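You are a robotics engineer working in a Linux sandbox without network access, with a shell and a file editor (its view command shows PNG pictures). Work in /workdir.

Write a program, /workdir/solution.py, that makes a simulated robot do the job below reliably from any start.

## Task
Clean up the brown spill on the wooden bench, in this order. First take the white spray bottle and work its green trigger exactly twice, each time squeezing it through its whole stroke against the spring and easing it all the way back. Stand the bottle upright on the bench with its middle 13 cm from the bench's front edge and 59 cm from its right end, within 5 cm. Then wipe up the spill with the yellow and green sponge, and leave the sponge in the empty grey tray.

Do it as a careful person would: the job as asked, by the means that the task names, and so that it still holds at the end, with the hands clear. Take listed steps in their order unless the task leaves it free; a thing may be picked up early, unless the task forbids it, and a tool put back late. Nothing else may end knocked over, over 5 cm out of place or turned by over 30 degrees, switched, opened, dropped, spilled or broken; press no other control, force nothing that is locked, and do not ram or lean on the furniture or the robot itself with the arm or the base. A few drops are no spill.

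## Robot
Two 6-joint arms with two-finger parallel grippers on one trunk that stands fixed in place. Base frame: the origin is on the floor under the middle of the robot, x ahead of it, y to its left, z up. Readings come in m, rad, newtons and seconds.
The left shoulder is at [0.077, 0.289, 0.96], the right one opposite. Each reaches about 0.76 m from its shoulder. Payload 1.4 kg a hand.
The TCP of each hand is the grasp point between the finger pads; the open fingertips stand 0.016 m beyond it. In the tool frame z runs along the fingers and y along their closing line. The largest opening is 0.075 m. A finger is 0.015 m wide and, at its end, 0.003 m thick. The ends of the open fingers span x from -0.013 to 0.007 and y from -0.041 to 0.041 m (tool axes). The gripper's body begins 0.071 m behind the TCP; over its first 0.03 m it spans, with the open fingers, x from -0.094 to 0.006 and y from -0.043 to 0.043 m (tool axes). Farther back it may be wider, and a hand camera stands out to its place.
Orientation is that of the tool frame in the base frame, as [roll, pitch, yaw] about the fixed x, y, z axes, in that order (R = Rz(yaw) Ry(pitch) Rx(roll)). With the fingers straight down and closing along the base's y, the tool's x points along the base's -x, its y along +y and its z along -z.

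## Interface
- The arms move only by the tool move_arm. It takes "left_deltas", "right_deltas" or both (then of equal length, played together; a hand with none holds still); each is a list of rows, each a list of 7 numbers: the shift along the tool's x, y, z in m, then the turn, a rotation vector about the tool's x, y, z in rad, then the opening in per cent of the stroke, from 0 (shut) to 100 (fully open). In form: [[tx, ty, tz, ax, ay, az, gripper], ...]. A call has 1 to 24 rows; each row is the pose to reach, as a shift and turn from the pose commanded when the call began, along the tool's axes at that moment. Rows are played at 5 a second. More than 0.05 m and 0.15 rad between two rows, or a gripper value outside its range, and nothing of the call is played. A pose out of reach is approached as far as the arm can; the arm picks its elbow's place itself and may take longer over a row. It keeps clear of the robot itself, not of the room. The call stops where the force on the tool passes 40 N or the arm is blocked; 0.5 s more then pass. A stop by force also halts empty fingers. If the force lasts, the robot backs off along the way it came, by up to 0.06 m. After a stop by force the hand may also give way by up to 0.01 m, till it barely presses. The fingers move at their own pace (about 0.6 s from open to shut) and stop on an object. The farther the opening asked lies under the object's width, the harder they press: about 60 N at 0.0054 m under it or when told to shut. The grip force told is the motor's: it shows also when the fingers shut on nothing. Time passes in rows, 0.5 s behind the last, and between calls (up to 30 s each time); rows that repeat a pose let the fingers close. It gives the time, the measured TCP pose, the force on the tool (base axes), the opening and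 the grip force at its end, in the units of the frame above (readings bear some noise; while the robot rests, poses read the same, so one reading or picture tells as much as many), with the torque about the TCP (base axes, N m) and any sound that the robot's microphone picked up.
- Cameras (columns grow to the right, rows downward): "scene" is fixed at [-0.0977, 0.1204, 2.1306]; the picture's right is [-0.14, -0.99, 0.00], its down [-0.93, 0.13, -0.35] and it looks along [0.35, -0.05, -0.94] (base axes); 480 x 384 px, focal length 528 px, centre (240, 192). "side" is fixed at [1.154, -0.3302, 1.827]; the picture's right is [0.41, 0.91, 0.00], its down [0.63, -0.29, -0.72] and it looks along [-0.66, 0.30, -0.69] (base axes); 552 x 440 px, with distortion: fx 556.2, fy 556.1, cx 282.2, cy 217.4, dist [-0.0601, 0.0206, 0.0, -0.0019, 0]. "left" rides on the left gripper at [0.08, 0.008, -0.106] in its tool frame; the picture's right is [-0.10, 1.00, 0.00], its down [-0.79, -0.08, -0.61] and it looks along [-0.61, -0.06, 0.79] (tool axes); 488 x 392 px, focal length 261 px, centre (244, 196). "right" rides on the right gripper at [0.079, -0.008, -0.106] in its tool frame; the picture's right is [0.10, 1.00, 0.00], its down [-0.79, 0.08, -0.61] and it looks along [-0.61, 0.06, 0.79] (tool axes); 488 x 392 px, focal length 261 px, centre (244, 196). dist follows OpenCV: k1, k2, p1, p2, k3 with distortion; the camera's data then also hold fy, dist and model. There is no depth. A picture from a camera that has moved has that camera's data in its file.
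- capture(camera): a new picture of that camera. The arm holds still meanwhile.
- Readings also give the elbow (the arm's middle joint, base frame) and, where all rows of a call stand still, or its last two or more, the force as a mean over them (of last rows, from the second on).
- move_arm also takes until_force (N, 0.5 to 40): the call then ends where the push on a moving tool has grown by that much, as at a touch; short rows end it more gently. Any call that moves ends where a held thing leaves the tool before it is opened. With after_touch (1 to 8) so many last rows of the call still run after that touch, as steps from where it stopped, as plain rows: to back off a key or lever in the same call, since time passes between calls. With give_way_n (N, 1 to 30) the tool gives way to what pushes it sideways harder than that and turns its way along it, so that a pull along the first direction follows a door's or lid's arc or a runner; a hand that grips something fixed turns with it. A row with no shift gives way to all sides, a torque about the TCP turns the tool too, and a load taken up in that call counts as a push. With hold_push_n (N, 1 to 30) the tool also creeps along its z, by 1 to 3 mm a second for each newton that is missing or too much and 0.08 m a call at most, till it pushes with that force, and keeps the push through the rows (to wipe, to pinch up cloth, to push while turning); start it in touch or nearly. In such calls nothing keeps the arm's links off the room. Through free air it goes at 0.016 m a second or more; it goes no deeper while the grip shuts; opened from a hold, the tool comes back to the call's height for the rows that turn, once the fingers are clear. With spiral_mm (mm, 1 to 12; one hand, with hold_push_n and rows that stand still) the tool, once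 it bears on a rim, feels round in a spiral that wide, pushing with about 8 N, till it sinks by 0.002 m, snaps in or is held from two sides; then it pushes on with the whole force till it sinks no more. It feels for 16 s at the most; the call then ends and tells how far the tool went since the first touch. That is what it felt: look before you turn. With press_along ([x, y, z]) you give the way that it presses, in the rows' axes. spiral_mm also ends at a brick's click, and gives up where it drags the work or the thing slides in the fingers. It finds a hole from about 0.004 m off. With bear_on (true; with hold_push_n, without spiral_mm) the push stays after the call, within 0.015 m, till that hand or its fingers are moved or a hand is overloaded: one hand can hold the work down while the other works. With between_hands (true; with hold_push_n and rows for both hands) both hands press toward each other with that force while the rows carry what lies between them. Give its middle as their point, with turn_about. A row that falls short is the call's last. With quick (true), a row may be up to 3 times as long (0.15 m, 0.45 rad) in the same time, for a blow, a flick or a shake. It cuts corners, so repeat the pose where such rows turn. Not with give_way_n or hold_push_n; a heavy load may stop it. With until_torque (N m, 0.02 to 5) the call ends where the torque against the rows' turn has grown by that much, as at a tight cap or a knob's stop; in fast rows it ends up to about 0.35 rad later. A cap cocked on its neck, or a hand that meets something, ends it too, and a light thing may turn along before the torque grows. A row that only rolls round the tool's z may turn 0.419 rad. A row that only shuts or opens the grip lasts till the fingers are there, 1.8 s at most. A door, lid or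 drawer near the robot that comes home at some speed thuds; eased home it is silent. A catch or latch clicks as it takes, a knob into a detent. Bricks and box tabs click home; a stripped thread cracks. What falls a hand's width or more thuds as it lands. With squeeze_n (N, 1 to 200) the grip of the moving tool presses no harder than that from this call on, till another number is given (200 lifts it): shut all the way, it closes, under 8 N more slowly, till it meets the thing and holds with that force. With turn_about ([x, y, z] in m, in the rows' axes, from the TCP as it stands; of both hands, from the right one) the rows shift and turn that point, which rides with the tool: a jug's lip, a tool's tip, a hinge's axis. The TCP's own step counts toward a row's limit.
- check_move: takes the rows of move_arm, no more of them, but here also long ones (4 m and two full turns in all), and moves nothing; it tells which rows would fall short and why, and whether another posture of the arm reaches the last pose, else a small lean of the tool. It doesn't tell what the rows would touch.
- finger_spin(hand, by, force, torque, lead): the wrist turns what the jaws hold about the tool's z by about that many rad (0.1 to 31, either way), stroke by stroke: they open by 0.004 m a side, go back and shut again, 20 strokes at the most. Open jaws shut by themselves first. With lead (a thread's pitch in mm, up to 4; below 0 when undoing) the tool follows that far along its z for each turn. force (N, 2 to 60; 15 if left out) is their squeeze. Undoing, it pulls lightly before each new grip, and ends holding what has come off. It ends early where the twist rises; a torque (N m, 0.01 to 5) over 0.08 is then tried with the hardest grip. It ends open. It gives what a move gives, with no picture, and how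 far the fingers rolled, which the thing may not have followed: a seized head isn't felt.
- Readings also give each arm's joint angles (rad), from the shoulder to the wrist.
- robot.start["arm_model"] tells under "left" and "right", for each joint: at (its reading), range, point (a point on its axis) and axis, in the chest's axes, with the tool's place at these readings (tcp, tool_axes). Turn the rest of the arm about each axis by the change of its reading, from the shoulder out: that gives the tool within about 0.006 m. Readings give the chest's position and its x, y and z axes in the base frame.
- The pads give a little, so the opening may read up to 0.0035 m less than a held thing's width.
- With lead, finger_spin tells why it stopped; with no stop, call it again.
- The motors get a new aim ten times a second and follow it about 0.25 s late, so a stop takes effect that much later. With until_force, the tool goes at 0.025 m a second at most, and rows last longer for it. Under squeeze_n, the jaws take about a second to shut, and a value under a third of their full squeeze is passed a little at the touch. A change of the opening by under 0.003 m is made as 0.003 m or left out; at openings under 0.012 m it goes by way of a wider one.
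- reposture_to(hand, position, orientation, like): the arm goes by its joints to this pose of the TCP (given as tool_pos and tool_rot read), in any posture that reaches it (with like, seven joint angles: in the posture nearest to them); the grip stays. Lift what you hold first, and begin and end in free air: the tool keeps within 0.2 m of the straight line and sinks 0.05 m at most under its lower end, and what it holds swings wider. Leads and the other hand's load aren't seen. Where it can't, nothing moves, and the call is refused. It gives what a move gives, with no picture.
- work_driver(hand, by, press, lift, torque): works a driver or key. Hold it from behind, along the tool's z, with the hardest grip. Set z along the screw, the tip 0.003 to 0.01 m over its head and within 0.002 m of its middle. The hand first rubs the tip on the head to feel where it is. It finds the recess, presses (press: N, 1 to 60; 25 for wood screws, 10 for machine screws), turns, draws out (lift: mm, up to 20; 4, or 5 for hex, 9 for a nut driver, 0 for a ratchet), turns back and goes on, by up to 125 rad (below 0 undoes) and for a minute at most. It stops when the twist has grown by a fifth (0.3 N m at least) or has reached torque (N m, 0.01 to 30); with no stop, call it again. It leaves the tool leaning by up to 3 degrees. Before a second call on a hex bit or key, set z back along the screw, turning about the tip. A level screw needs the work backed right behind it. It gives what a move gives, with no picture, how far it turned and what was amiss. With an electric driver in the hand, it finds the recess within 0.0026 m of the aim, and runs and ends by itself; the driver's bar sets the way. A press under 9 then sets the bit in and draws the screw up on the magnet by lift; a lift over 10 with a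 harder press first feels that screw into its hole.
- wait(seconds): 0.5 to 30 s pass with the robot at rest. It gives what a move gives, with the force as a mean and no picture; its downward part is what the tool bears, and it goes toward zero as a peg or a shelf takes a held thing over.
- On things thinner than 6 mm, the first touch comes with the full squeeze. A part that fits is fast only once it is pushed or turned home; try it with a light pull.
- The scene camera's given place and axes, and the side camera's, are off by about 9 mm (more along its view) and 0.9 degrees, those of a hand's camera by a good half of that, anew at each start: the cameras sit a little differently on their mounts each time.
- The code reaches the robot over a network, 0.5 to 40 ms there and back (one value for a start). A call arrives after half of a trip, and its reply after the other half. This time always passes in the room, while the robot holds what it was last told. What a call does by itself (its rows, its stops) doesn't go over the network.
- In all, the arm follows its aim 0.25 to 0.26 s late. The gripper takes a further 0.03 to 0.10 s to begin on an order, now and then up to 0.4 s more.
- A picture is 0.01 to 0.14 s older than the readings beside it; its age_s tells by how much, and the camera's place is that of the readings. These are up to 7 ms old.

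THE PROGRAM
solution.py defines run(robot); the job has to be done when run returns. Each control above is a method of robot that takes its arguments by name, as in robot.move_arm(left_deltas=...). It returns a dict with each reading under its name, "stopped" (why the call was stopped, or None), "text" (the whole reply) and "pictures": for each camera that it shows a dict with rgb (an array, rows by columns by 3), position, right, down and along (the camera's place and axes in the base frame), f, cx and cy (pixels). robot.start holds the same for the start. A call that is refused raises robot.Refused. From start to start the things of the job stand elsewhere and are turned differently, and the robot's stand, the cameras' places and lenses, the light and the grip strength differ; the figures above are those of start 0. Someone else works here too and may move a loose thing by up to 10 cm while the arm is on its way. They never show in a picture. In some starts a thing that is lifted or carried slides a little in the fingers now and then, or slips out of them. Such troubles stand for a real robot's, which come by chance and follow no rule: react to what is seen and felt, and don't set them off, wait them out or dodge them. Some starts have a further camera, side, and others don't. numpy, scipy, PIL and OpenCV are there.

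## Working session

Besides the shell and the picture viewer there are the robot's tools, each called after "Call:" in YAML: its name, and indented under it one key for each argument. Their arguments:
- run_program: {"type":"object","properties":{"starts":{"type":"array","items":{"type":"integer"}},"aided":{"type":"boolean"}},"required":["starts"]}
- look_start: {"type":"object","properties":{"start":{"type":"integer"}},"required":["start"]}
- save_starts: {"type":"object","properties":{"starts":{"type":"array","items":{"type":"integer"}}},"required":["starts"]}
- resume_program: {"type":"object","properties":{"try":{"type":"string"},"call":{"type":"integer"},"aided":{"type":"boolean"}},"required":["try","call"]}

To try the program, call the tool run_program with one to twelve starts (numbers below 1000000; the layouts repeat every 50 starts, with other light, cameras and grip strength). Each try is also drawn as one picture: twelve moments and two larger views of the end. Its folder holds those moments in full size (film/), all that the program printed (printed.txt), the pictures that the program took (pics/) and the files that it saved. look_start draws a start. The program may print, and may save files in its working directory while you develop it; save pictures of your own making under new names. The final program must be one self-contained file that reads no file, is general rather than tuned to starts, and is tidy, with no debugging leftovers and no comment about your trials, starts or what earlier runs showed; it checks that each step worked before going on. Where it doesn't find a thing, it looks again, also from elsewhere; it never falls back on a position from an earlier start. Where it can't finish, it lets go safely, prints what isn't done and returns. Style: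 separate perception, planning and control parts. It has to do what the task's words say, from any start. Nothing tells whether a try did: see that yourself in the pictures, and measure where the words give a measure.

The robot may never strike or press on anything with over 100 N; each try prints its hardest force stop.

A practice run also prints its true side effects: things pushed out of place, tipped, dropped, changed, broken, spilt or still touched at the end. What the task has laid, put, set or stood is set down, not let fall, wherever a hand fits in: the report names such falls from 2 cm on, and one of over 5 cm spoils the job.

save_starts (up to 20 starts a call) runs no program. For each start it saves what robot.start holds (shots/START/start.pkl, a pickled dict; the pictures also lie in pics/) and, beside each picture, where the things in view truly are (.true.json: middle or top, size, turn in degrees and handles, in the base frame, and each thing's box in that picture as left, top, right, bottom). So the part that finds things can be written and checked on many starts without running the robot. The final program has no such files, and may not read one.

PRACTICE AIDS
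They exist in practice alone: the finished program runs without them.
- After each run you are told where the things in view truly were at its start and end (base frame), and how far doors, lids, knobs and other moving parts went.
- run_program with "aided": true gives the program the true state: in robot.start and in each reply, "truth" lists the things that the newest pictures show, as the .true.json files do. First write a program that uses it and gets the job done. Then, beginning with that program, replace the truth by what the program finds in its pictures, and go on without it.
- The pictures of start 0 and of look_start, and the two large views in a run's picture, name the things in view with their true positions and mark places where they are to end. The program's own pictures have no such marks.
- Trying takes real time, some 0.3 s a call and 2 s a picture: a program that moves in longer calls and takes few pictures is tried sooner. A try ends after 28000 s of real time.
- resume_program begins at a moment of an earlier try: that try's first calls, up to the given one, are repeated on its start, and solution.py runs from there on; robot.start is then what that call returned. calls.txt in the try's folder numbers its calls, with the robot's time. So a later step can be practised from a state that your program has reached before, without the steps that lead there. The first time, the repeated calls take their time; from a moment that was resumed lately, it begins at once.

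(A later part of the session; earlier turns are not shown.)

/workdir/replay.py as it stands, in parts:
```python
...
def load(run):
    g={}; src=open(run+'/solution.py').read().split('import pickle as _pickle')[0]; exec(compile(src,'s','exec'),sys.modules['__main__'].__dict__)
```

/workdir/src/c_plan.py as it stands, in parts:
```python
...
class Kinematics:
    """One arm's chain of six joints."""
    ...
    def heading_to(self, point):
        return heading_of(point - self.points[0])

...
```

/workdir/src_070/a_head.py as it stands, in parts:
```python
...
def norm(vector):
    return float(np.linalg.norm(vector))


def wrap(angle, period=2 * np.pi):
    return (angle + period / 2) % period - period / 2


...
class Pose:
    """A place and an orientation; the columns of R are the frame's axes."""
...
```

Call:
run_program:
  starts: [3288,3289,3290,3291,3292,3293,3294,3295,3296,3297,3298,3299]

```text
start 3288: the program ran to its end; ended at 278 s after 144 calls; force stops 0; side effects: none; picture: runs/078_start3288/film.png
truly, at the start (base frame, m): spray bottle trigger middle [0.545, -0.235, 0.945], turned to -0.0 degrees (shut 0.0, open 20.0); spray bottle middle [0.532, -0.2, 0.855], turned 111.0 degrees; bench front strip top [0.45, 0.05, 0.72], turned -90.0 degrees; sponge middle [0.449, 0.151, 0.736]; fittings tray middle [0.42, 0.286, 0.742], turned -90.0 degrees
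truly, at the end (base frame, m): spray bottle trigger middle [0.462, -0.226, 0.945], turned to -0.0 degrees (shut 0.0, open 20.0); spray bottle middle [0.444, -0.257, 0.855], turned -121.0 degrees; bench front strip top [0.45, 0.05, 0.72], turned -90.0 degrees; sponge middle [0.425, 0.287, 0.74]; fittings tray middle [0.42, 0.286, 0.742], turned -90.0 degrees
truly, parts that move: spray bottle trigger turns from 0 (shut) to 20 (open) degrees: -0 at the start, -0 to 20 on the way, -0 at the end; screwdriver reverse button slides from 0 (shut) to 3 (open) mm: -0 at the start, -0 to -0 on the way, -0 at the end; screwdriver forward button slides from 0 (shut) to 3 (open) mm: -0 at the start, -0 to -0 on the way, -0 at the end; screwdriver bit holder turns from 0 (shut) to 360 (open) degrees: 0 at the start, 0 to 0 on the way, 0 at the end
The job is done.

start 3289: the program ran to its end; ended at 279 s after 146 calls; force stops 0; side effects: none; picture: runs/078_start3289/film.png
truly, at the start (base frame, m): spray bottle trigger middle [0.436, -0.122, 0.945], turned to -0.0 degrees (shut 0.0, open 20.0); spray bottle middle [0.458, -0.151, 0.855], turned -52.0 degrees; bench front strip top [0.5, 0.05, 0.72], turned -90.0 degrees; sponge middle [0.483, 0.123, 0.736]; fittings tray middle [0.553, 0.294, 0.742], turned 7.0 degrees
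truly, at the end (base frame, m): spray bottle trigger middle [0.52, -0.227, 0.945], turned to -0.0 degrees (shut 0.0, open 20.0); spray bottle middle [0.496, -0.255, 0.855], turned -131.0 degrees; bench front strip top [0.5, 0.05, 0.72], turned -90.0 degrees; sponge middle [0.543, 0.295, 0.74]; fittings tray middle [0.544, 0.294, 0.742], turned 7.0 degrees
truly, parts that move: spray bottle trigger turns from 0 (shut) to 20 (open) degrees: -0 at the start, -0 to 20 on the way, -0 at the end; screwdriver reverse button slides from 0 (shut) to 3 (open) mm: -0 at the start, -0 to -0 on the way, -0 at the end; screwdriver forward button slides from 0 (shut) to 3 (open) mm: -0 at the start, -0 to -0 on the way, -0 at the end; screwdriver bit holder turns from 0 (shut) to 360 (open) degrees: 0 at the start, 0 to 0 on the way, 0 at the end
The job is done.

start 3290: the program ran to its end; ended at 278 s after 143 calls; force stops 0; side effects: none; picture: runs/078_start3290/film.png
truly, at the start (base frame, m): spray bottle trigger middle [0.495, -0.19, 0.945], turned to -0.0 degrees (shut 0.0, open 20.0); spray bottle middle [0.508, -0.155, 0.855], turned 69.0 degrees; bench front strip top [0.5, 0.05, 0.72], turned -90.0 degrees; sponge middle [0.417, 0.137, 0.736]; fittings tray middle [0.493, 0.325, 0.742], turned 173.0 degrees
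truly, at the end (base frame, m): spray bottle trigger middle [0.502, -0.227, 0.945], turned to -0.0 degrees (shut 0.0, open 20.0); spray bottle middle [0.483, -0.259, 0.855], turned -120.0 degrees; bench front strip top [0.5, 0.05, 0.72], turned -90.0 degrees; sponge middle [0.488, 0.328, 0.74]; fittings tray middle [0.488, 0.325, 0.742], turned 173.0 degrees
truly, parts that move: spray bottle trigger turns from 0 (shut) to 20 (open) degrees: -0 at the start, -0 to 20 on the way, -0 at the end; screwdriver reverse button slides from 0 (shut) to 3 (open) mm: -0 at the start, -0 to -0 on the way, -0 at the end; screwdriver forward button slides from 0 (shut) to 3 (open) mm: -0 at the start, -0 to -0 on the way, -0 at the end; screwdriver bit holder turns from 0 (shut) to 360 (open) degrees: 0 at the start, 0 to 0 on the way, 0 at the end
The job is done.

start 3291: the program ran to its end; ended at 243 s after 125 calls; force stops 0; side effects: none; picture: runs/078_start3291/film.png
truly, at the start (base frame, m): spray bottle trigger middle [0.444, -0.104, 0.945], turned to -0.0 degrees (shut 0.0, open 20.0); spray bottle middle [0.412, -0.086, 0.855], turned 151.0 degrees; bench front strip top [0.45, 0.1, 0.72], turned -90.0 degrees; sponge middle [0.398, 0.223, 0.736]; fittings tray middle [0.46, 0.384, 0.742], turned -166.0 degrees
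truly, at the end (base frame, m): spray bottle trigger middle [0.454, -0.178, 0.945], turned to -0.0 degrees (shut 0.0, open 20.0); spray bottle middle [0.441, -0.212, 0.855], turned -110.0 degrees; bench front strip top [0.45, 0.1, 0.72], turned -90.0 degrees; sponge middle [0.452, 0.382, 0.74]; fittings tray middle [0.451, 0.382, 0.742], turned -165.0 degrees
truly, parts that move: spray bottle trigger turns from 0 (shut) to 20 (open) degrees: -0 at the start, -0 to 20 on the way, -0 at the end; screwdriver reverse button slides from 0 (shut) to 3 (open) mm: -0 at the start, -0 to -0 on the way, -0 at the end; screwdriver forward button slides from 0 (shut) to 3 (open) mm: -0 at the start, -0 to -0 on the way, -0 at the end; screwdriver bit holder turns from 0 (shut) to 360 (open) degrees: 0 at the start, 0 to 0 on the way, 0 at the end
The job is done.

start 3292: the program ran to its end; ended at 244 s after 128 calls; force stops 0; side effects: sponge was laid on the spill, not wiped over it; picture: runs/078_start3292/film.png
truly, at the start (base frame, m): spray bottle trigger middle [0.503, -0.18, 0.945], turned to -0.0 degrees (shut 0.0, open 20.0); spray bottle middle [0.536, -0.164, 0.855], turned 25.0 degrees; bench front strip top [0.5, 0.05, 0.72], turned -90.0 degrees; sponge middle [0.587, 0.143, 0.736]; fittings tray middle [0.505, 0.429, 0.742], turned -180.0 degrees
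truly, at the end (base frame, m): spray bottle trigger middle [0.522, -0.228, 0.945], turned to -0.0 degrees (shut 0.0, open 20.0); spray bottle middle [0.498, -0.256, 0.855], turned -131.0 degrees; bench front strip top [0.5, 0.05, 0.72], turned -90.0 degrees; sponge middle [0.587, 0.143, 0.736]; fittings tray middle [0.505, 0.429, 0.742], turned -180.0 degrees; screwdriver battery middle [0.721, 0.31, 0.741], turned 8.0 degrees; cordless screwdriver middle [0.711, 0.386, 0.741], turned 8.0 degrees; screwdriver reverse button middle [0.707, 0.408, 0.763], slid to -0.0 (shut 0.0, open 0.003); screwdriver forward button middle [0.704, 0.43, 0.763], slid to -0.0 (shut 0.0, open 0.003); padded batten middle [0.8, 0.045, 0.743], turned -91.0 degrees; screwdriver bit holder middle [0.697, 0.48, 0.741], turned to 0.0 degrees (shut 0.0, open 360.0); hex key middle [0.94, 0.33, 0.722], turned -70.0 degrees
truly, parts that move: spray bottle trigger turns from 0 (shut) to 20 (open) degrees: -0 at the start, -0 to 20 on the way, -0 at the end; screwdriver reverse button slides from 0 (shut) to 3 (open) mm: -0 at the start, -0 to -0 on the way, -0 at the end; screwdriver forward button slides from 0 (shut) to 3 (open) mm: -0 at the start, -0 to -0 on the way, -0 at the end; screwdriver bit holder turns from 0 (shut) to 360 (open) degrees: 0 at the start, 0 to 0 on the way, 0 at the end
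Giving up: the left hand cannot take the sponge to its place. Not done: wiping up the spill, leaving the sponge in the tray.

start 3293: the program ran to its end; ended at 237 s after 125 calls; force stops 0; side effects: none; picture: runs/078_start3293/film.png
truly, at the start (base frame, m): spray bottle trigger middle [0.588, -0.067, 0.945], turned to -0.0 degrees (shut 0.0, open 20.0); spray bottle middle [0.568, -0.098, 0.855], turned -123.0 degrees; bench front strip top [0.5, 0.1, 0.72], turned -90.0 degrees; sponge middle [0.452, 0.184, 0.736]; fittings tray middle [0.516, 0.435, 0.742], turned -76.0 degrees
truly, at the end (base frame, m): spray bottle trigger middle [0.507, -0.172, 0.945], turned to -0.0 degrees (shut 0.0, open 20.0); spray bottle middle [0.488, -0.204, 0.855], turned -120.0 degrees; bench front strip top [0.5, 0.1, 0.72], turned -90.0 degrees; sponge middle [0.523, 0.439, 0.74]; fittings tray middle [0.516, 0.435, 0.742], turned -76.0 degrees
truly, parts that move: spray bottle trigger turns from 0 (shut) to 20 (open) degrees: -0 at the start, -0 to 20 on the way, -0 at the end; screwdriver reverse button slides from 0 (shut) to 3 (open) mm: -0 at the start, -0 to -0 on the way, -0 at the end; screwdriver forward button slides from 0 (shut) to 3 (open) mm: -0 at the start, -0 to -0 on the way, -0 at the end; screwdriver bit holder turns from 0 (shut) to 360 (open) degrees: 0 at the start, 0 to 0 on the way, 0 at the end
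The job is done.

start 3294: the program ran to its end; ended at 231 s after 124 calls; force stops 0; side effects: none; picture: runs/078_start3294/film.png
truly, at the start (base frame, m): spray bottle trigger middle [0.433, -0.163, 0.945], turned to -0.0 degrees (shut 0.0, open 20.0); spray bottle middle [0.413, -0.194, 0.855], turned -122.0 degrees; bench front strip top [0.5, 0.0, 0.72], turned -90.0 degrees; sponge middle [0.482, 0.097, 0.736]; fittings tray middle [0.498, 0.317, 0.742], turned -25.0 degrees
truly, at the end (base frame, m): spray bottle trigger middle [0.518, -0.284, 0.945], turned to -0.0 degrees (shut 0.0, open 20.0); spray bottle middle [0.495, -0.312, 0.855], turned -130.0 degrees; bench front strip top [0.5, 0.0, 0.72], turned -90.0 degrees; sponge middle [0.499, 0.329, 0.74]; fittings tray middle [0.496, 0.317, 0.742], turned -25.0 degrees
truly, parts that move: spray bottle trigger turns from 0 (shut) to 20 (open) degrees: -0 at the start, -0 to 20 on the way, -0 at the end; screwdriver reverse button slides from 0 (shut) to 3 (open) mm: -0 at the start, -0 to -0 on the way, -0 at the end; screwdriver forward button slides from 0 (shut) to 3 (open) mm: -0 at the start, -0 to -0 on the way, -0 at the end; screwdriver bit holder turns from 0 (shut) to 360 (open) degrees: 0 at the start, 0 to 0 on the way, 0 at the end
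The job is done.

start 3295: the program ran to its end; ended at 320 s after 175 calls; force stops 0; side effects: none; picture: runs/078_start3295/film.png
truly, at the start (base frame, m): spray bottle trigger middle [0.456, -0.15, 0.945], turned to -0.0 degrees (shut 0.0, open 20.0); spray bottle middle [0.48, -0.122, 0.855], turned 49.0 degrees; bench front strip top [0.55, 0.05, 0.72], turned -90.0 degrees; sponge middle [0.495, 0.112, 0.736]; fittings tray middle [0.523, 0.278, 0.742], turned -113.0 degrees
truly, at the end (base frame, m): spray bottle trigger middle [0.559, -0.228, 0.945], turned to -0.0 degrees (shut 0.0, open 20.0); spray bottle middle [0.535, -0.256, 0.855], turned -130.0 degrees; bench front strip top [0.55, 0.05, 0.72], turned -90.0 degrees; sponge middle [0.522, 0.277, 0.74]; fittings tray middle [0.523, 0.278, 0.742], turned -113.0 degrees
truly, parts that move: spray bottle trigger turns from 0 (shut) to 20 (open) degrees: -0 at the start, -0 to 20 on the way, -0 at the end; screwdriver reverse button slides from 0 (shut) to 3 (open) mm: -0 at the start, -0 to -0 on the way, -0 at the end; screwdriver forward button slides from 0 (shut) to 3 (open) mm: -0 at the start, -0 to -0 on the way, -0 at the end; screwdriver bit holder turns from 0 (shut) to 360 (open) degrees: 0 at the start, 0 to 0 on the way, 0 at the end
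The job is done.

start 3296: the program ran to its end; ended at 271 s after 144 calls; force stops 0; side effects: none; picture: runs/078_start3296/film.png
truly, at the start (base frame, m): spray bottle trigger middle [0.365, -0.098, 0.945], turned to -0.0 degrees (shut 0.0, open 20.0); spray bottle middle [0.4, -0.111, 0.855], turned -21.0 degrees; bench front strip top [0.45, 0.05, 0.72], turned -90.0 degrees; sponge middle [0.44, 0.131, 0.736]; fittings tray middle [0.447, 0.396, 0.742], turned 151.0 degrees
truly, at the end (base frame, m): spray bottle trigger middle [0.459, -0.23, 0.945], turned to -0.0 degrees (shut 0.0, open 20.0); spray bottle middle [0.441, -0.262, 0.855], turned -120.0 degrees; bench front strip top [0.45, 0.05, 0.72], turned -90.0 degrees; sponge middle [0.444, 0.402, 0.74]; fittings tray middle [0.444, 0.396, 0.742], turned 151.0 degrees
truly, parts that move: spray bottle trigger turns from 0 (shut) to 20 (open) degrees: -0 at the start, -0 to 20 on the way, -0 at the end; screwdriver reverse button slides from 0 (shut) to 3 (open) mm: -0 at the start, -0 to -0 on the way, -0 at the end; screwdriver forward button slides from 0 (shut) to 3 (open) mm: -0 at the start, -0 to -0 on the way, -0 at the end; screwdriver bit holder turns from 0 (shut) to 360 (open) degrees: 0 at the start, 0 to 0 on the way, 0 at the end
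The job is done.

start 3297: the program ran to its end; ended at 273 s after 140 calls; force stops 0; side effects: none; picture: runs/078_start3297/film.png
truly, at the start (base frame, m): spray bottle trigger middle [0.425, -0.163, 0.945], turned to -0.0 degrees (shut 0.0, open 20.0); spray bottle middle [0.447, -0.134, 0.855], turned 53.0 degrees; bench front strip top [0.45, 0.05, 0.72], turned -90.0 degrees; sponge middle [0.375, 0.159, 0.736]; fittings tray middle [0.483, 0.308, 0.742], turned -106.0 degrees
truly, at the end (base frame, m): spray bottle trigger middle [0.456, -0.233, 0.945], turned to -0.0 degrees (shut 0.0, open 20.0); spray bottle middle [0.438, -0.265, 0.855], turned -120.0 degrees; bench front strip top [0.45, 0.05, 0.72], turned -90.0 degrees; sponge middle [0.491, 0.308, 0.74]; fittings tray middle [0.483, 0.308, 0.742], turned -106.0 degrees
truly, parts that move: spray bottle trigger turns from 0 (shut) to 20 (open) degrees: -0 at the start, -0 to 20 on the way, -0 at the end; screwdriver reverse button slides from 0 (shut) to 3 (open) mm: -0 at the start, -0 to -0 on the way, -0 at the end; screwdriver forward button slides from 0 (shut) to 3 (open) mm: -0 at the start, -0 to -0 on the way, -0 at the end; screwdriver bit holder turns from 0 (shut) to 360 (open) degrees: 0 at the start, 0 to 0 on the way, 0 at the end
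The job is done.

start 3298: the program ran to its end; ended at 338 s after 207 calls; force stops 0; side effects: sponge was laid on the spill, not wiped over it; picture: runs/078_start3298/film.png
truly, at the start (base frame, m): spray bottle trigger middle [0.597, -0.145, 0.945], turned to -0.0 degrees (shut 0.0, open 20.0); spray bottle middle [0.563, -0.131, 0.855], turned 157.0 degrees; bench front strip top [0.5, 0.1, 0.72], turned -90.0 degrees; sponge middle [0.557, 0.187, 0.736]; fittings tray middle [0.512, 0.34, 0.742], turned 72.0 degrees
truly, at the end (base frame, m): spray bottle trigger middle [0.507, -0.178, 0.945], turned to -0.0 degrees (shut 0.0, open 20.0); spray bottle middle [0.489, -0.21, 0.855], turned -120.0 degrees; bench front strip top [0.5, 0.1, 0.72], turned -90.0 degrees; sponge middle [0.557, 0.187, 0.736]; fittings tray middle [0.512, 0.34, 0.742], turned 72.0 degrees; screwdriver battery middle [0.721, 0.36, 0.741], turned 8.0 degrees; cordless screwdriver middle [0.711, 0.436, 0.741], turned 8.0 degrees; screwdriver reverse button middle [0.707, 0.458, 0.763], slid to -0.0 (shut 0.0, open 0.003); padded batten middle [0.8, 0.095, 0.743], turned -91.0 degrees; screwdriver forward button middle [0.704, 0.48, 0.763], slid to -0.0 (shut 0.0, open 0.003); screwdriver bit holder middle [0.697, 0.53, 0.741], turned to 0.0 degrees (shut 0.0, open 360.0); hex key middle [0.94, 0.38, 0.722], turned -70.0 degrees
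truly, parts that move: spray bottle trigger turns from 0 (shut) to 20 (open) degrees: -0 at the start, -0 to 20 on the way, -0 at the end; screwdriver reverse button slides from 0 (shut) to 3 (open) mm: -0 at the start, -0 to -0 on the way, -0 at the end; screwdriver forward button slides from 0 (shut) to 3 (open) mm: -0 at the start, -0 to -0 on the way, -0 at the end; screwdriver bit holder turns from 0 (shut) to 360 (open) degrees: 0 at the start, 0 to 0 on the way, 0 at the end
Setback: the sponge is not where it was.
Setback: the sponge is not where it was.
Setback: the sponge is not where it was.
Setback: the sponge is not where it was.
Setback: the sponge is not where it was.
Setback: the sponge is not where it was.
Setback: the sponge is not where it was.
Setback: the sponge is not where it was.
Giving up: there were too many setbacks. Not done: wiping up the spill, leaving the sponge in the tray.

start 3299: the program ran to its end; ended at 290 s after 158 calls; force stops 0; side effects: none; picture: runs/078_start3299/film.png
truly, at the start (base frame, m): spray bottle trigger middle [0.522, -0.073, 0.945], turned to -0.0 degrees (shut 0.0, open 20.0); spray bottle middle [0.51, -0.108, 0.855], turned -110.0 degrees; bench front strip top [0.5, 0.1, 0.72], turned -90.0 degrees; sponge middle [0.489, 0.221, 0.736]; fittings tray middle [0.526, 0.459, 0.742], turned -141.0 degrees
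truly, at the end (base frame, m): spray bottle trigger middle [0.507, -0.179, 0.945], turned to -0.0 degrees (shut 0.0, open 20.0); spray bottle middle [0.488, -0.211, 0.855], turned -120.0 degrees; bench front strip top [0.5, 0.1, 0.72], turned -90.0 degrees; sponge middle [0.524, 0.456, 0.74]; fittings tray middle [0.523, 0.458, 0.742], turned -141.0 degrees
truly, parts that move: spray bottle trigger turns from 0 (shut) to 20 (open) degrees: -0 at the start, -0 to 20 on the way, -0 at the end; screwdriver reverse button slides from 0 (shut) to 3 (open) mm: -0 at the start, -0 to -0 on the way, -0 at the end; screwdriver forward button slides from 0 (shut) to 3 (open) mm: -0 at the start, -0 to -0 on the way, -0 at the end; screwdriver bit holder turns from 0 (shut) to 360 (open) degrees: 0 at the start, 0 to 0 on the way, 0 at the end
Setback: the tray is not where it was.
The job is done.
```

```bash
cd /workdir && python nv.py runs/078_start3292 v/a.png 4 0.7 105; python lg.py runs/078_start3292 108 130 lj; python nv.py runs/078_start3298 v/b.png 4 0.7 85 125;  python lg.py runs/078_start3298 88 112 lj
```

```text
112 find_bottle [ 0.513 -0.246  0.945] h=49 lean=1.4 o=0.90 e=10.4
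115 find_stain [(980, array([ 0.533, -0.005]))] 0.89
117 find_tray [0.506 0.429 0.739] h=-89 lean=0.8 o=0.98 e=174.0
119 find_tray [0.506 0.431 0.745] h=90 lean=0.1 o=0.98 e=186.1
121 find_sponge [0.585 0.145 0.737] h=-87 lean=0.4 o=0.96 e=58.2
123 find_sponge [0.589 0.147 0.747] h=-87 lean=0.6 o=0.97 e=68.4
127 track_sponge [0.604 0.148 0.753] h=-87 lean=0.4 o=0.96 e=58.8
108 move r17 |[0.279 0.271 1.062] h4 d73 w=0.075 ff=0 F=[-2 -1 -2] q=[ 0.16 -0.24  0.    1.7   1.39  1.64  0.11]
109 move r7 |[0.279 0.271 1.062] h4 d73 w=0.075 ff=0 F=[-2  0 -1] q=[ 0.16 -0.24  0.    1.7   1.39  1.64  0.11]
110 move r4 |[0.279 0.271 1.062] h4 d73 w=0.075 ff=0 F=[-1 -1 -2] q=[ 0.16 -0.24  0.    1.7   1.39  1.64  0.11]
111 move r12 |[0.279 0.271 1.062] h4 d73 w=0.075 ff=0 F=[-1  0 -2] q=[ 0.16 -0.24  0.    1.7   1.39  1.64  0.11]
112 capt cam=right
113 move r16 |[0.28  0.271 1.062] h4 d73 w=0.075 ff=0 F=[-1  0  0] q=[ 0.16 -0.24  0.    1.7   1.39  1.64  0.11]
114 move l20 |[0.472 0.038 0.857] h-30 d69 w=0.075 ff=0 F=[ 2 -2  1] q=[ 0.58  0.74  0.    1.3   0.74  1.59 -0.03]
115 capt cam=left
116 move l19 |[0.345 0.316 0.956] h5 d65 w=0.075 ff=0 F=[ 3 -1  1] q=[-0.04 -0.18  0.    2.1   0.78  1.59 -0.02]
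117 capt cam=left
118 move l10 |[0.452 0.411 0.855] h18 d69 w=0.075 ff=0 F=[-6 -2  0] q=[-0.26  0.45  0.    1.78  0.55  1.59 -0.04]
119 capt cam=left
120 move l15 |[0.345 0.231 0.95 ] h-12 d66 w=0.075 ff=0 F=[ 0  2 -3] q=[ 0.25 -0.13  0.    2.08  0.78  1.59 -0.03]
121 capt cam=left
122 move l10 |[0.528 0.161 0.858] h-14 d69 w=0.075 ff=0 F=[-6  2  0] q=[ 0.3   0.74  0.    1.3   0.74  1.59 -0.03]
123 capt cam=left
124 move l22 |[0.574 0.19  0.811] h-95 d62 w=0.075 ff=0 F=[ 3 -1  2] q=[ 0.14  1.29  0.    0.44  1.38  1.08 -1.41]
125 move l2 |[0.581 0.191 0.809] h-92 d62 w=0.075 ff=0 F=[ 6 -1 -2] q=[ 0.13  1.28  0.    0.46  1.34  1.08 -1.41]
126 move l2 |[0.578 0.192 0.81 ] h-93 d61 w=0.075 ff=0 F=[-1 -1 -1] q=[ 0.13  1.28  0.    0.46  1.35  1.08 -1.41]
127 capt cam=left
128 move l7 |[0.579 0.192 0.884] h-78 d62 w=0.075 ff=0 F=[ 5 -1  1] q=[ 0.13  1.11  0.    0.51  1.34  1.11 -1.12]
88 find_tray [0.511 0.342 0.74 ] h=-17 lean=0.4 o=0.98 e=164.6
90 find_tray [0.514 0.34  0.741] h=-18 lean=0.4 o=0.98 e=174.5
92 find_sponge [0.558 0.188 0.735] h=97 lean=1.4 o=0.95 e=57.9
94 find_sponge [0.556 0.186 0.743] h=-82 lean=1.6 o=0.97 e=66.4
97 track_sponge [0.559 0.19  0.743] h=-83 lean=1.6 o=0.92 e=52.6
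101 track_sponge None
106 find_tray [0.511 0.342 0.741] h=-17 lean=0.5 o=0.98 e=163.7
108 find_tray [0.514 0.34  0.741] h=-18 lean=0.6 o=0.98 e=177.1
110 find_sponge [0.557 0.188 0.736] h=-83 lean=1.6 o=0.96 e=58.0
112 find_sponge [0.556 0.185 0.743] h=-83 lean=1.4 o=0.96 e=66.3
115 track_sponge [0.56  0.189 0.743] h=-83 lean=1.4 o=0.93 e=54.2
118 track_sponge None
123 find_tray [0.511 0.341 0.741] h=-17 lean=0.6 o=0.98 e=163.3
125 find_tray [0.514 0.34  0.741] h=-18 lean=0.6 o=0.98 e=175.0
88 capt cam=left
89 move l7 |[0.452 0.337 0.861] h6 d68 w=0.0751 ff=0 F=[-5 -1  0] q=[-0.1   0.37  0.    1.88  0.51  1.57  0.06]
90 capt cam=left
91 move l10 |[0.336 0.264 0.956] h-7 d64 w=0.0751 ff=0 F=[3 1 1] q=[ 0.12 -0.23  0.    2.15  0.76  1.57  0.06]
92 capt cam=left
93 move l10 |[0.504 0.203 0.862] h-12 d67 w=0.0751 ff=0 F=[-8  2 -1] q=[0.21 0.57 0.   1.57 0.61 1.57 0.07]
94 capt cam=left
95 move l22 |[0.544 0.237 0.82 ] h-84 d61 w=0.0751 ff=0 F=[-1  0  0] q=[ 0.04  0.94  0.    1.09  1.03  1.07 -1.29]
96 move l2 |[0.543 0.238 0.816] h-85 d60 w=0.0751 ff=0 F=[-8 -1  1] q=[ 0.04  0.95  0.    1.1   1.03  1.06 -1.3 ]
97 capt cam=left
98 move l3 |[0.549 0.224 0.785] h-85 d60 w=0.0751 ff=0 F=[-10   0   1] q=[ 0.06  1.02  0.    1.09  0.95  1.06 -1.28]
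99 move l2 |[0.552 0.221 0.784] h-84 d60 w=0.0751 ff=0 F=[3 1 2] q=[ 0.07  1.02  0.    1.09  0.93  1.06 -1.26]
100 move l2 |[0.55  0.221 0.781] h-84 d60 w=0.0751 ff=0 F=[-5  1  2] q=[ 0.07  1.02  0.    1.11  0.92  1.06 -1.26]
101 capt cam=left
102 move l5 |[0.544 0.221 0.806] h-88 d61 w=0.0751 ff=0 F=[-4  0 -1] q=[ 0.07  1.    0.    1.04  1.04  1.06 -1.26]
103 move l4 |[0.545 0.221 0.884] h-88 d61 w=0.0751 ff=0 F=[ 0 -1 -2] q=[ 0.07  0.96  0.    0.8   1.32  1.06 -1.26]
104 move l24 |[0.37  0.323 0.954] h2 d64 w=0.0751 ff=0 F=[3 0 1] q=[-0.09 -0.1   0.    2.05  0.73  1.55  0.03]
105 move l2 |[0.364 0.325 0.954] h5 d64 w=0.0751 ff=0 F=[4 0 1] q=[-0.09 -0.12  0.    2.06  0.74  1.57  0.06]
106 capt cam=left
107 move l7 |[0.455 0.337 0.862] h6 d68 w=0.0751 ff=0 F=[-7 -1  0] q=[-0.1   0.38  0.    1.86  0.52  1.57  0.06]
108 capt cam=left
109 move l10 |[0.335 0.264 0.957] h-7 d63 w=0.0751 ff=0 F=[5 1 2] q=[ 0.12 -0.24  0.    2.15  0.77  1.57  0.06]
110 capt cam=left
111 move l10 |[0.503 0.204 0.863] h-11 d67 w=0.0751 ff=0 F=[-6  3  0] q=[0.21 0.57 0.   1.57 0.61 1.57 0.07]
112 capt cam=left
```

View /workdir/v/a.png

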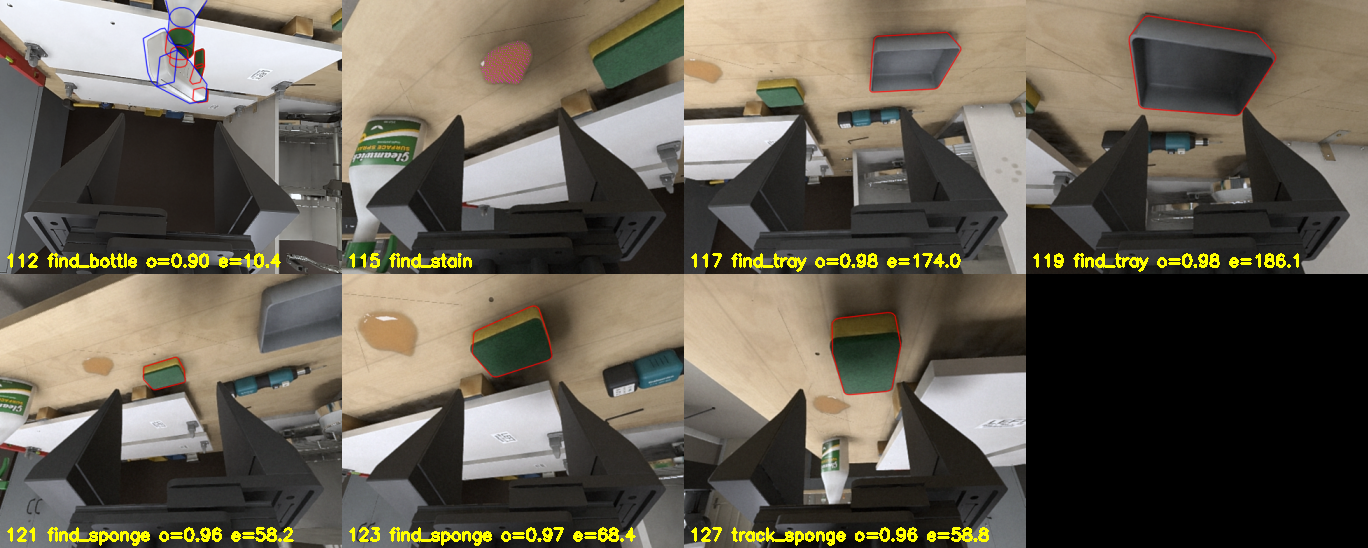

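View /workdir/v/b.png

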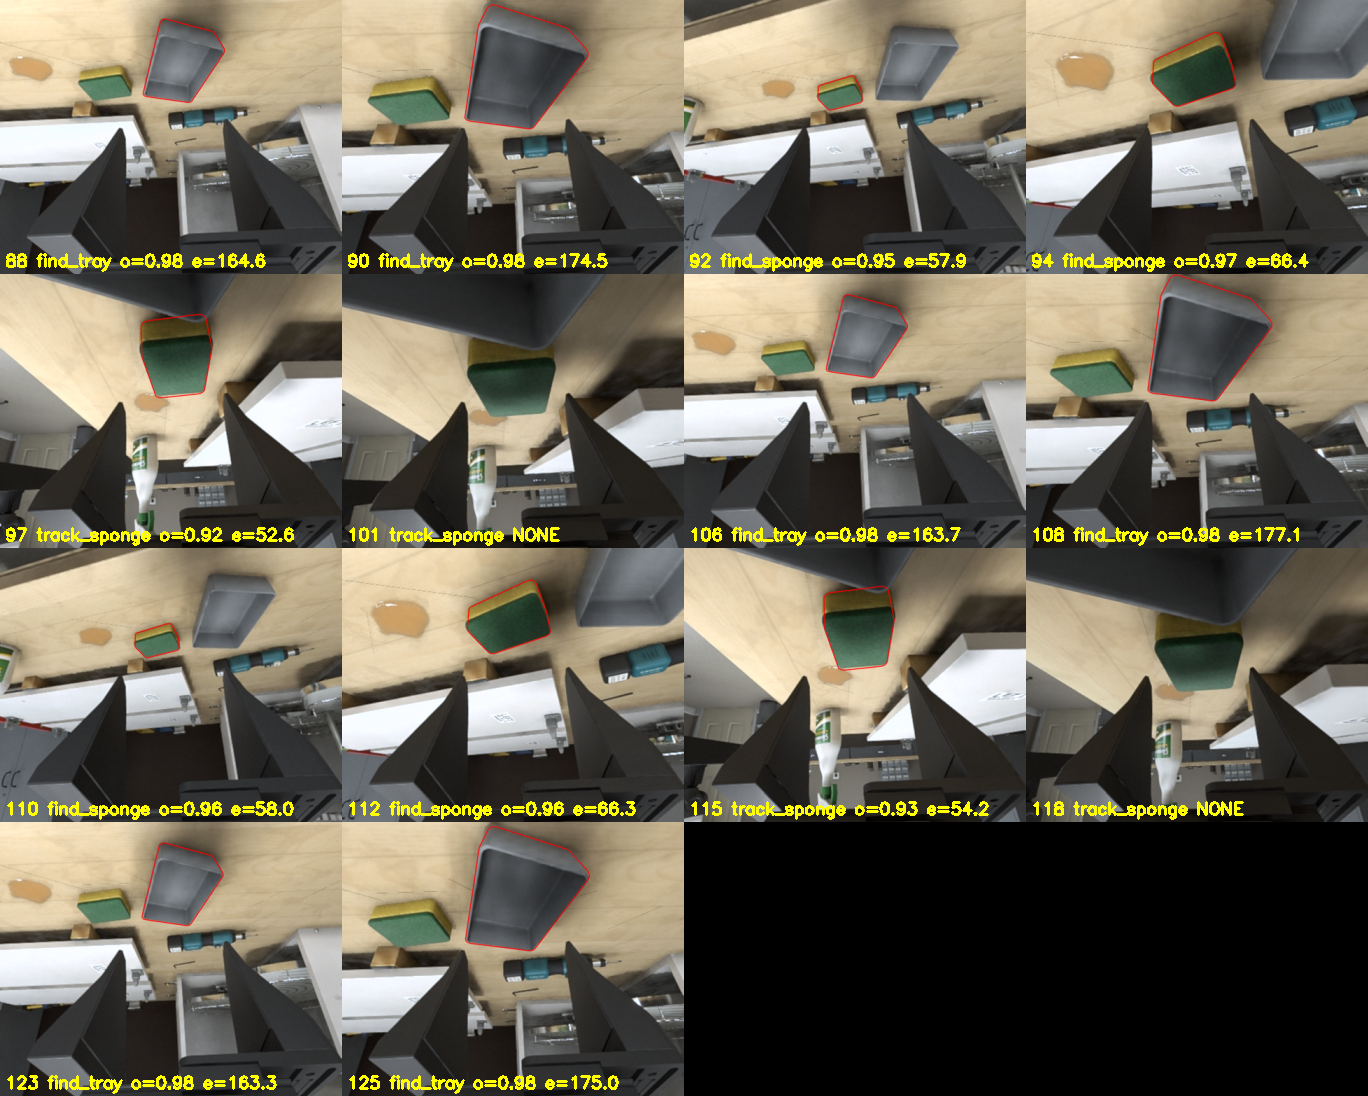

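```bash
cd /workdir && ls shots | head -3; ls shots | wc -l; cat > t69.py <<'EOF'
from lib import *
import json
rows=[]
seen=set()
for d in sorted(glob.glob('runs/0*_start*')):
    if int(d[5:8])<32: continue
    try: log=pickle.load(open(d+'/log.pkl','rb')); notes=pickle.load(open(d+'/notes.pkl','rb'))
    except Exception: continue
    n=int(d.split('start')[1])
    fs=[o for i,nm,a,o in notes if nm=='find_sponge' and o]; ts=[o for i,nm,a,o in notes if nm=='track_sponge' and o]
    if len(fs)<2 or not ts: continue
    st=log[0][2]; chest=Pose(np.array(st['chest position']),np.array(st['chest axes']).T); arm=Kinematics(st['arm_model']['left'],chest)
    P=Pose(fs[1][1],fs[1][2]); Q=Pose(ts[0][1],ts[0][2])
    i=[i for i,nm,a,o in notes if nm=='track_sponge'][0]
    # smallest elbow angle while taking
    el=min(r['left_joint angles'][3] for _,_,r in log[i:i+10] if 'left_joint angles' in r)
    rows.append((el,d[5:],n%50,np.round(P.p,3),round(np.degrees(wrap(P.heading-arm.heading_to(P.p),np.pi))),np.round(1000*(Q.p-P.p))))
rows.sort(key=lambda r:r[0])
for r in rows[:22]: print(*r)
print(len(rows), np.percentile([norm(r[5]) for r in rows],[50,90,100]))
print(arm.limits, arm.points)
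EOF
python t69.py
```

```text
0
1
10
60
0.421 037_start142 42 [0.589 0.146 0.733] -71 [13.  1.  3.]
0.506 078_start3292 42 [0.589 0.146 0.731] -71 [14.  1.  6.]
0.73 036_start125 25 [0.544 0.093 0.729] 1 [-2.  0. -2.]
0.754 046_start225 25 [0.543 0.094 0.729] 1 [-0.  1. -2.]
0.799 078_start3298 48 [0.556 0.186 0.726] -70 [3. 4. 1.]
0.838 038_start206 6 [0.561 0.113 0.727] -67 [7. 3. 2.]
0.846 078_start3295 45 [0.495 0.118 0.729] 18 [-1. -0.  2.]
0.852 032_start109 9 [0.493 0.174 0.732] 5 [-1. -0. -1.]
0.864 032_start106 6 [0.561 0.112 0.727] -67 [ 3.  5. -0.]
0.885 038_start145 45 [0.494 0.118 0.727] 18 [-1. -0.  1.]
0.892 045_start209 9 [0.493 0.173 0.731] 4 [-1.  0. -1.]
0.979 035_start161 11 [0.451 0.136 0.727] 42 [ 2. -0.  3.]
1.011 032_start111 11 [0.452 0.136 0.723] 42 [ 3. -0.  4.]
1.011 046_start224 24 [0.598 0.2   0.737] 46 [ 4. -3.  3.]
1.012 070_start2274 24 [0.599 0.2   0.735] 45 [ 2. -3.  2.]
1.025 036_start124 24 [0.596 0.202 0.734] 45 [ 2. -4.  2.]
1.066 045_start211 11 [0.449 0.136 0.723] 42 [ 3. -0.  5.]
1.08 038_start148 48 [0.556 0.186 0.728] -70 [4. 4. 1.]
1.084 035_start118 18 [0.464 0.096 0.726] 16 [-4. -1. -0.]
1.119 078_start3294 44 [0.477 0.1   0.729] 8 [-2.  0. -0.]
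1.122 048_start236 36 [0.458 0.101 0.723] -34 [1. 2. 1.]
1.126 046_start218 18 [0.462 0.097 0.728] 16 [-3. -2. -1.]
121 [ 4.5826  8.775  15.2643]
[[-2.5831 -1.5359  0.0349 -1.5359  0.0349 -2.0595]
 [ 3.0194  2.0595  3.0543  1.5359  3.1067  2.0595]] [[0.06   0.2999 0.9192]
 [0.0777 0.2905 0.9601]
 [0.1171 0.2697 1.2203]
 [0.3398 0.1521 1.2081]
 [0.3745 0.1338 1.1339]
 [0.3395 0.1526 1.0988]]
```

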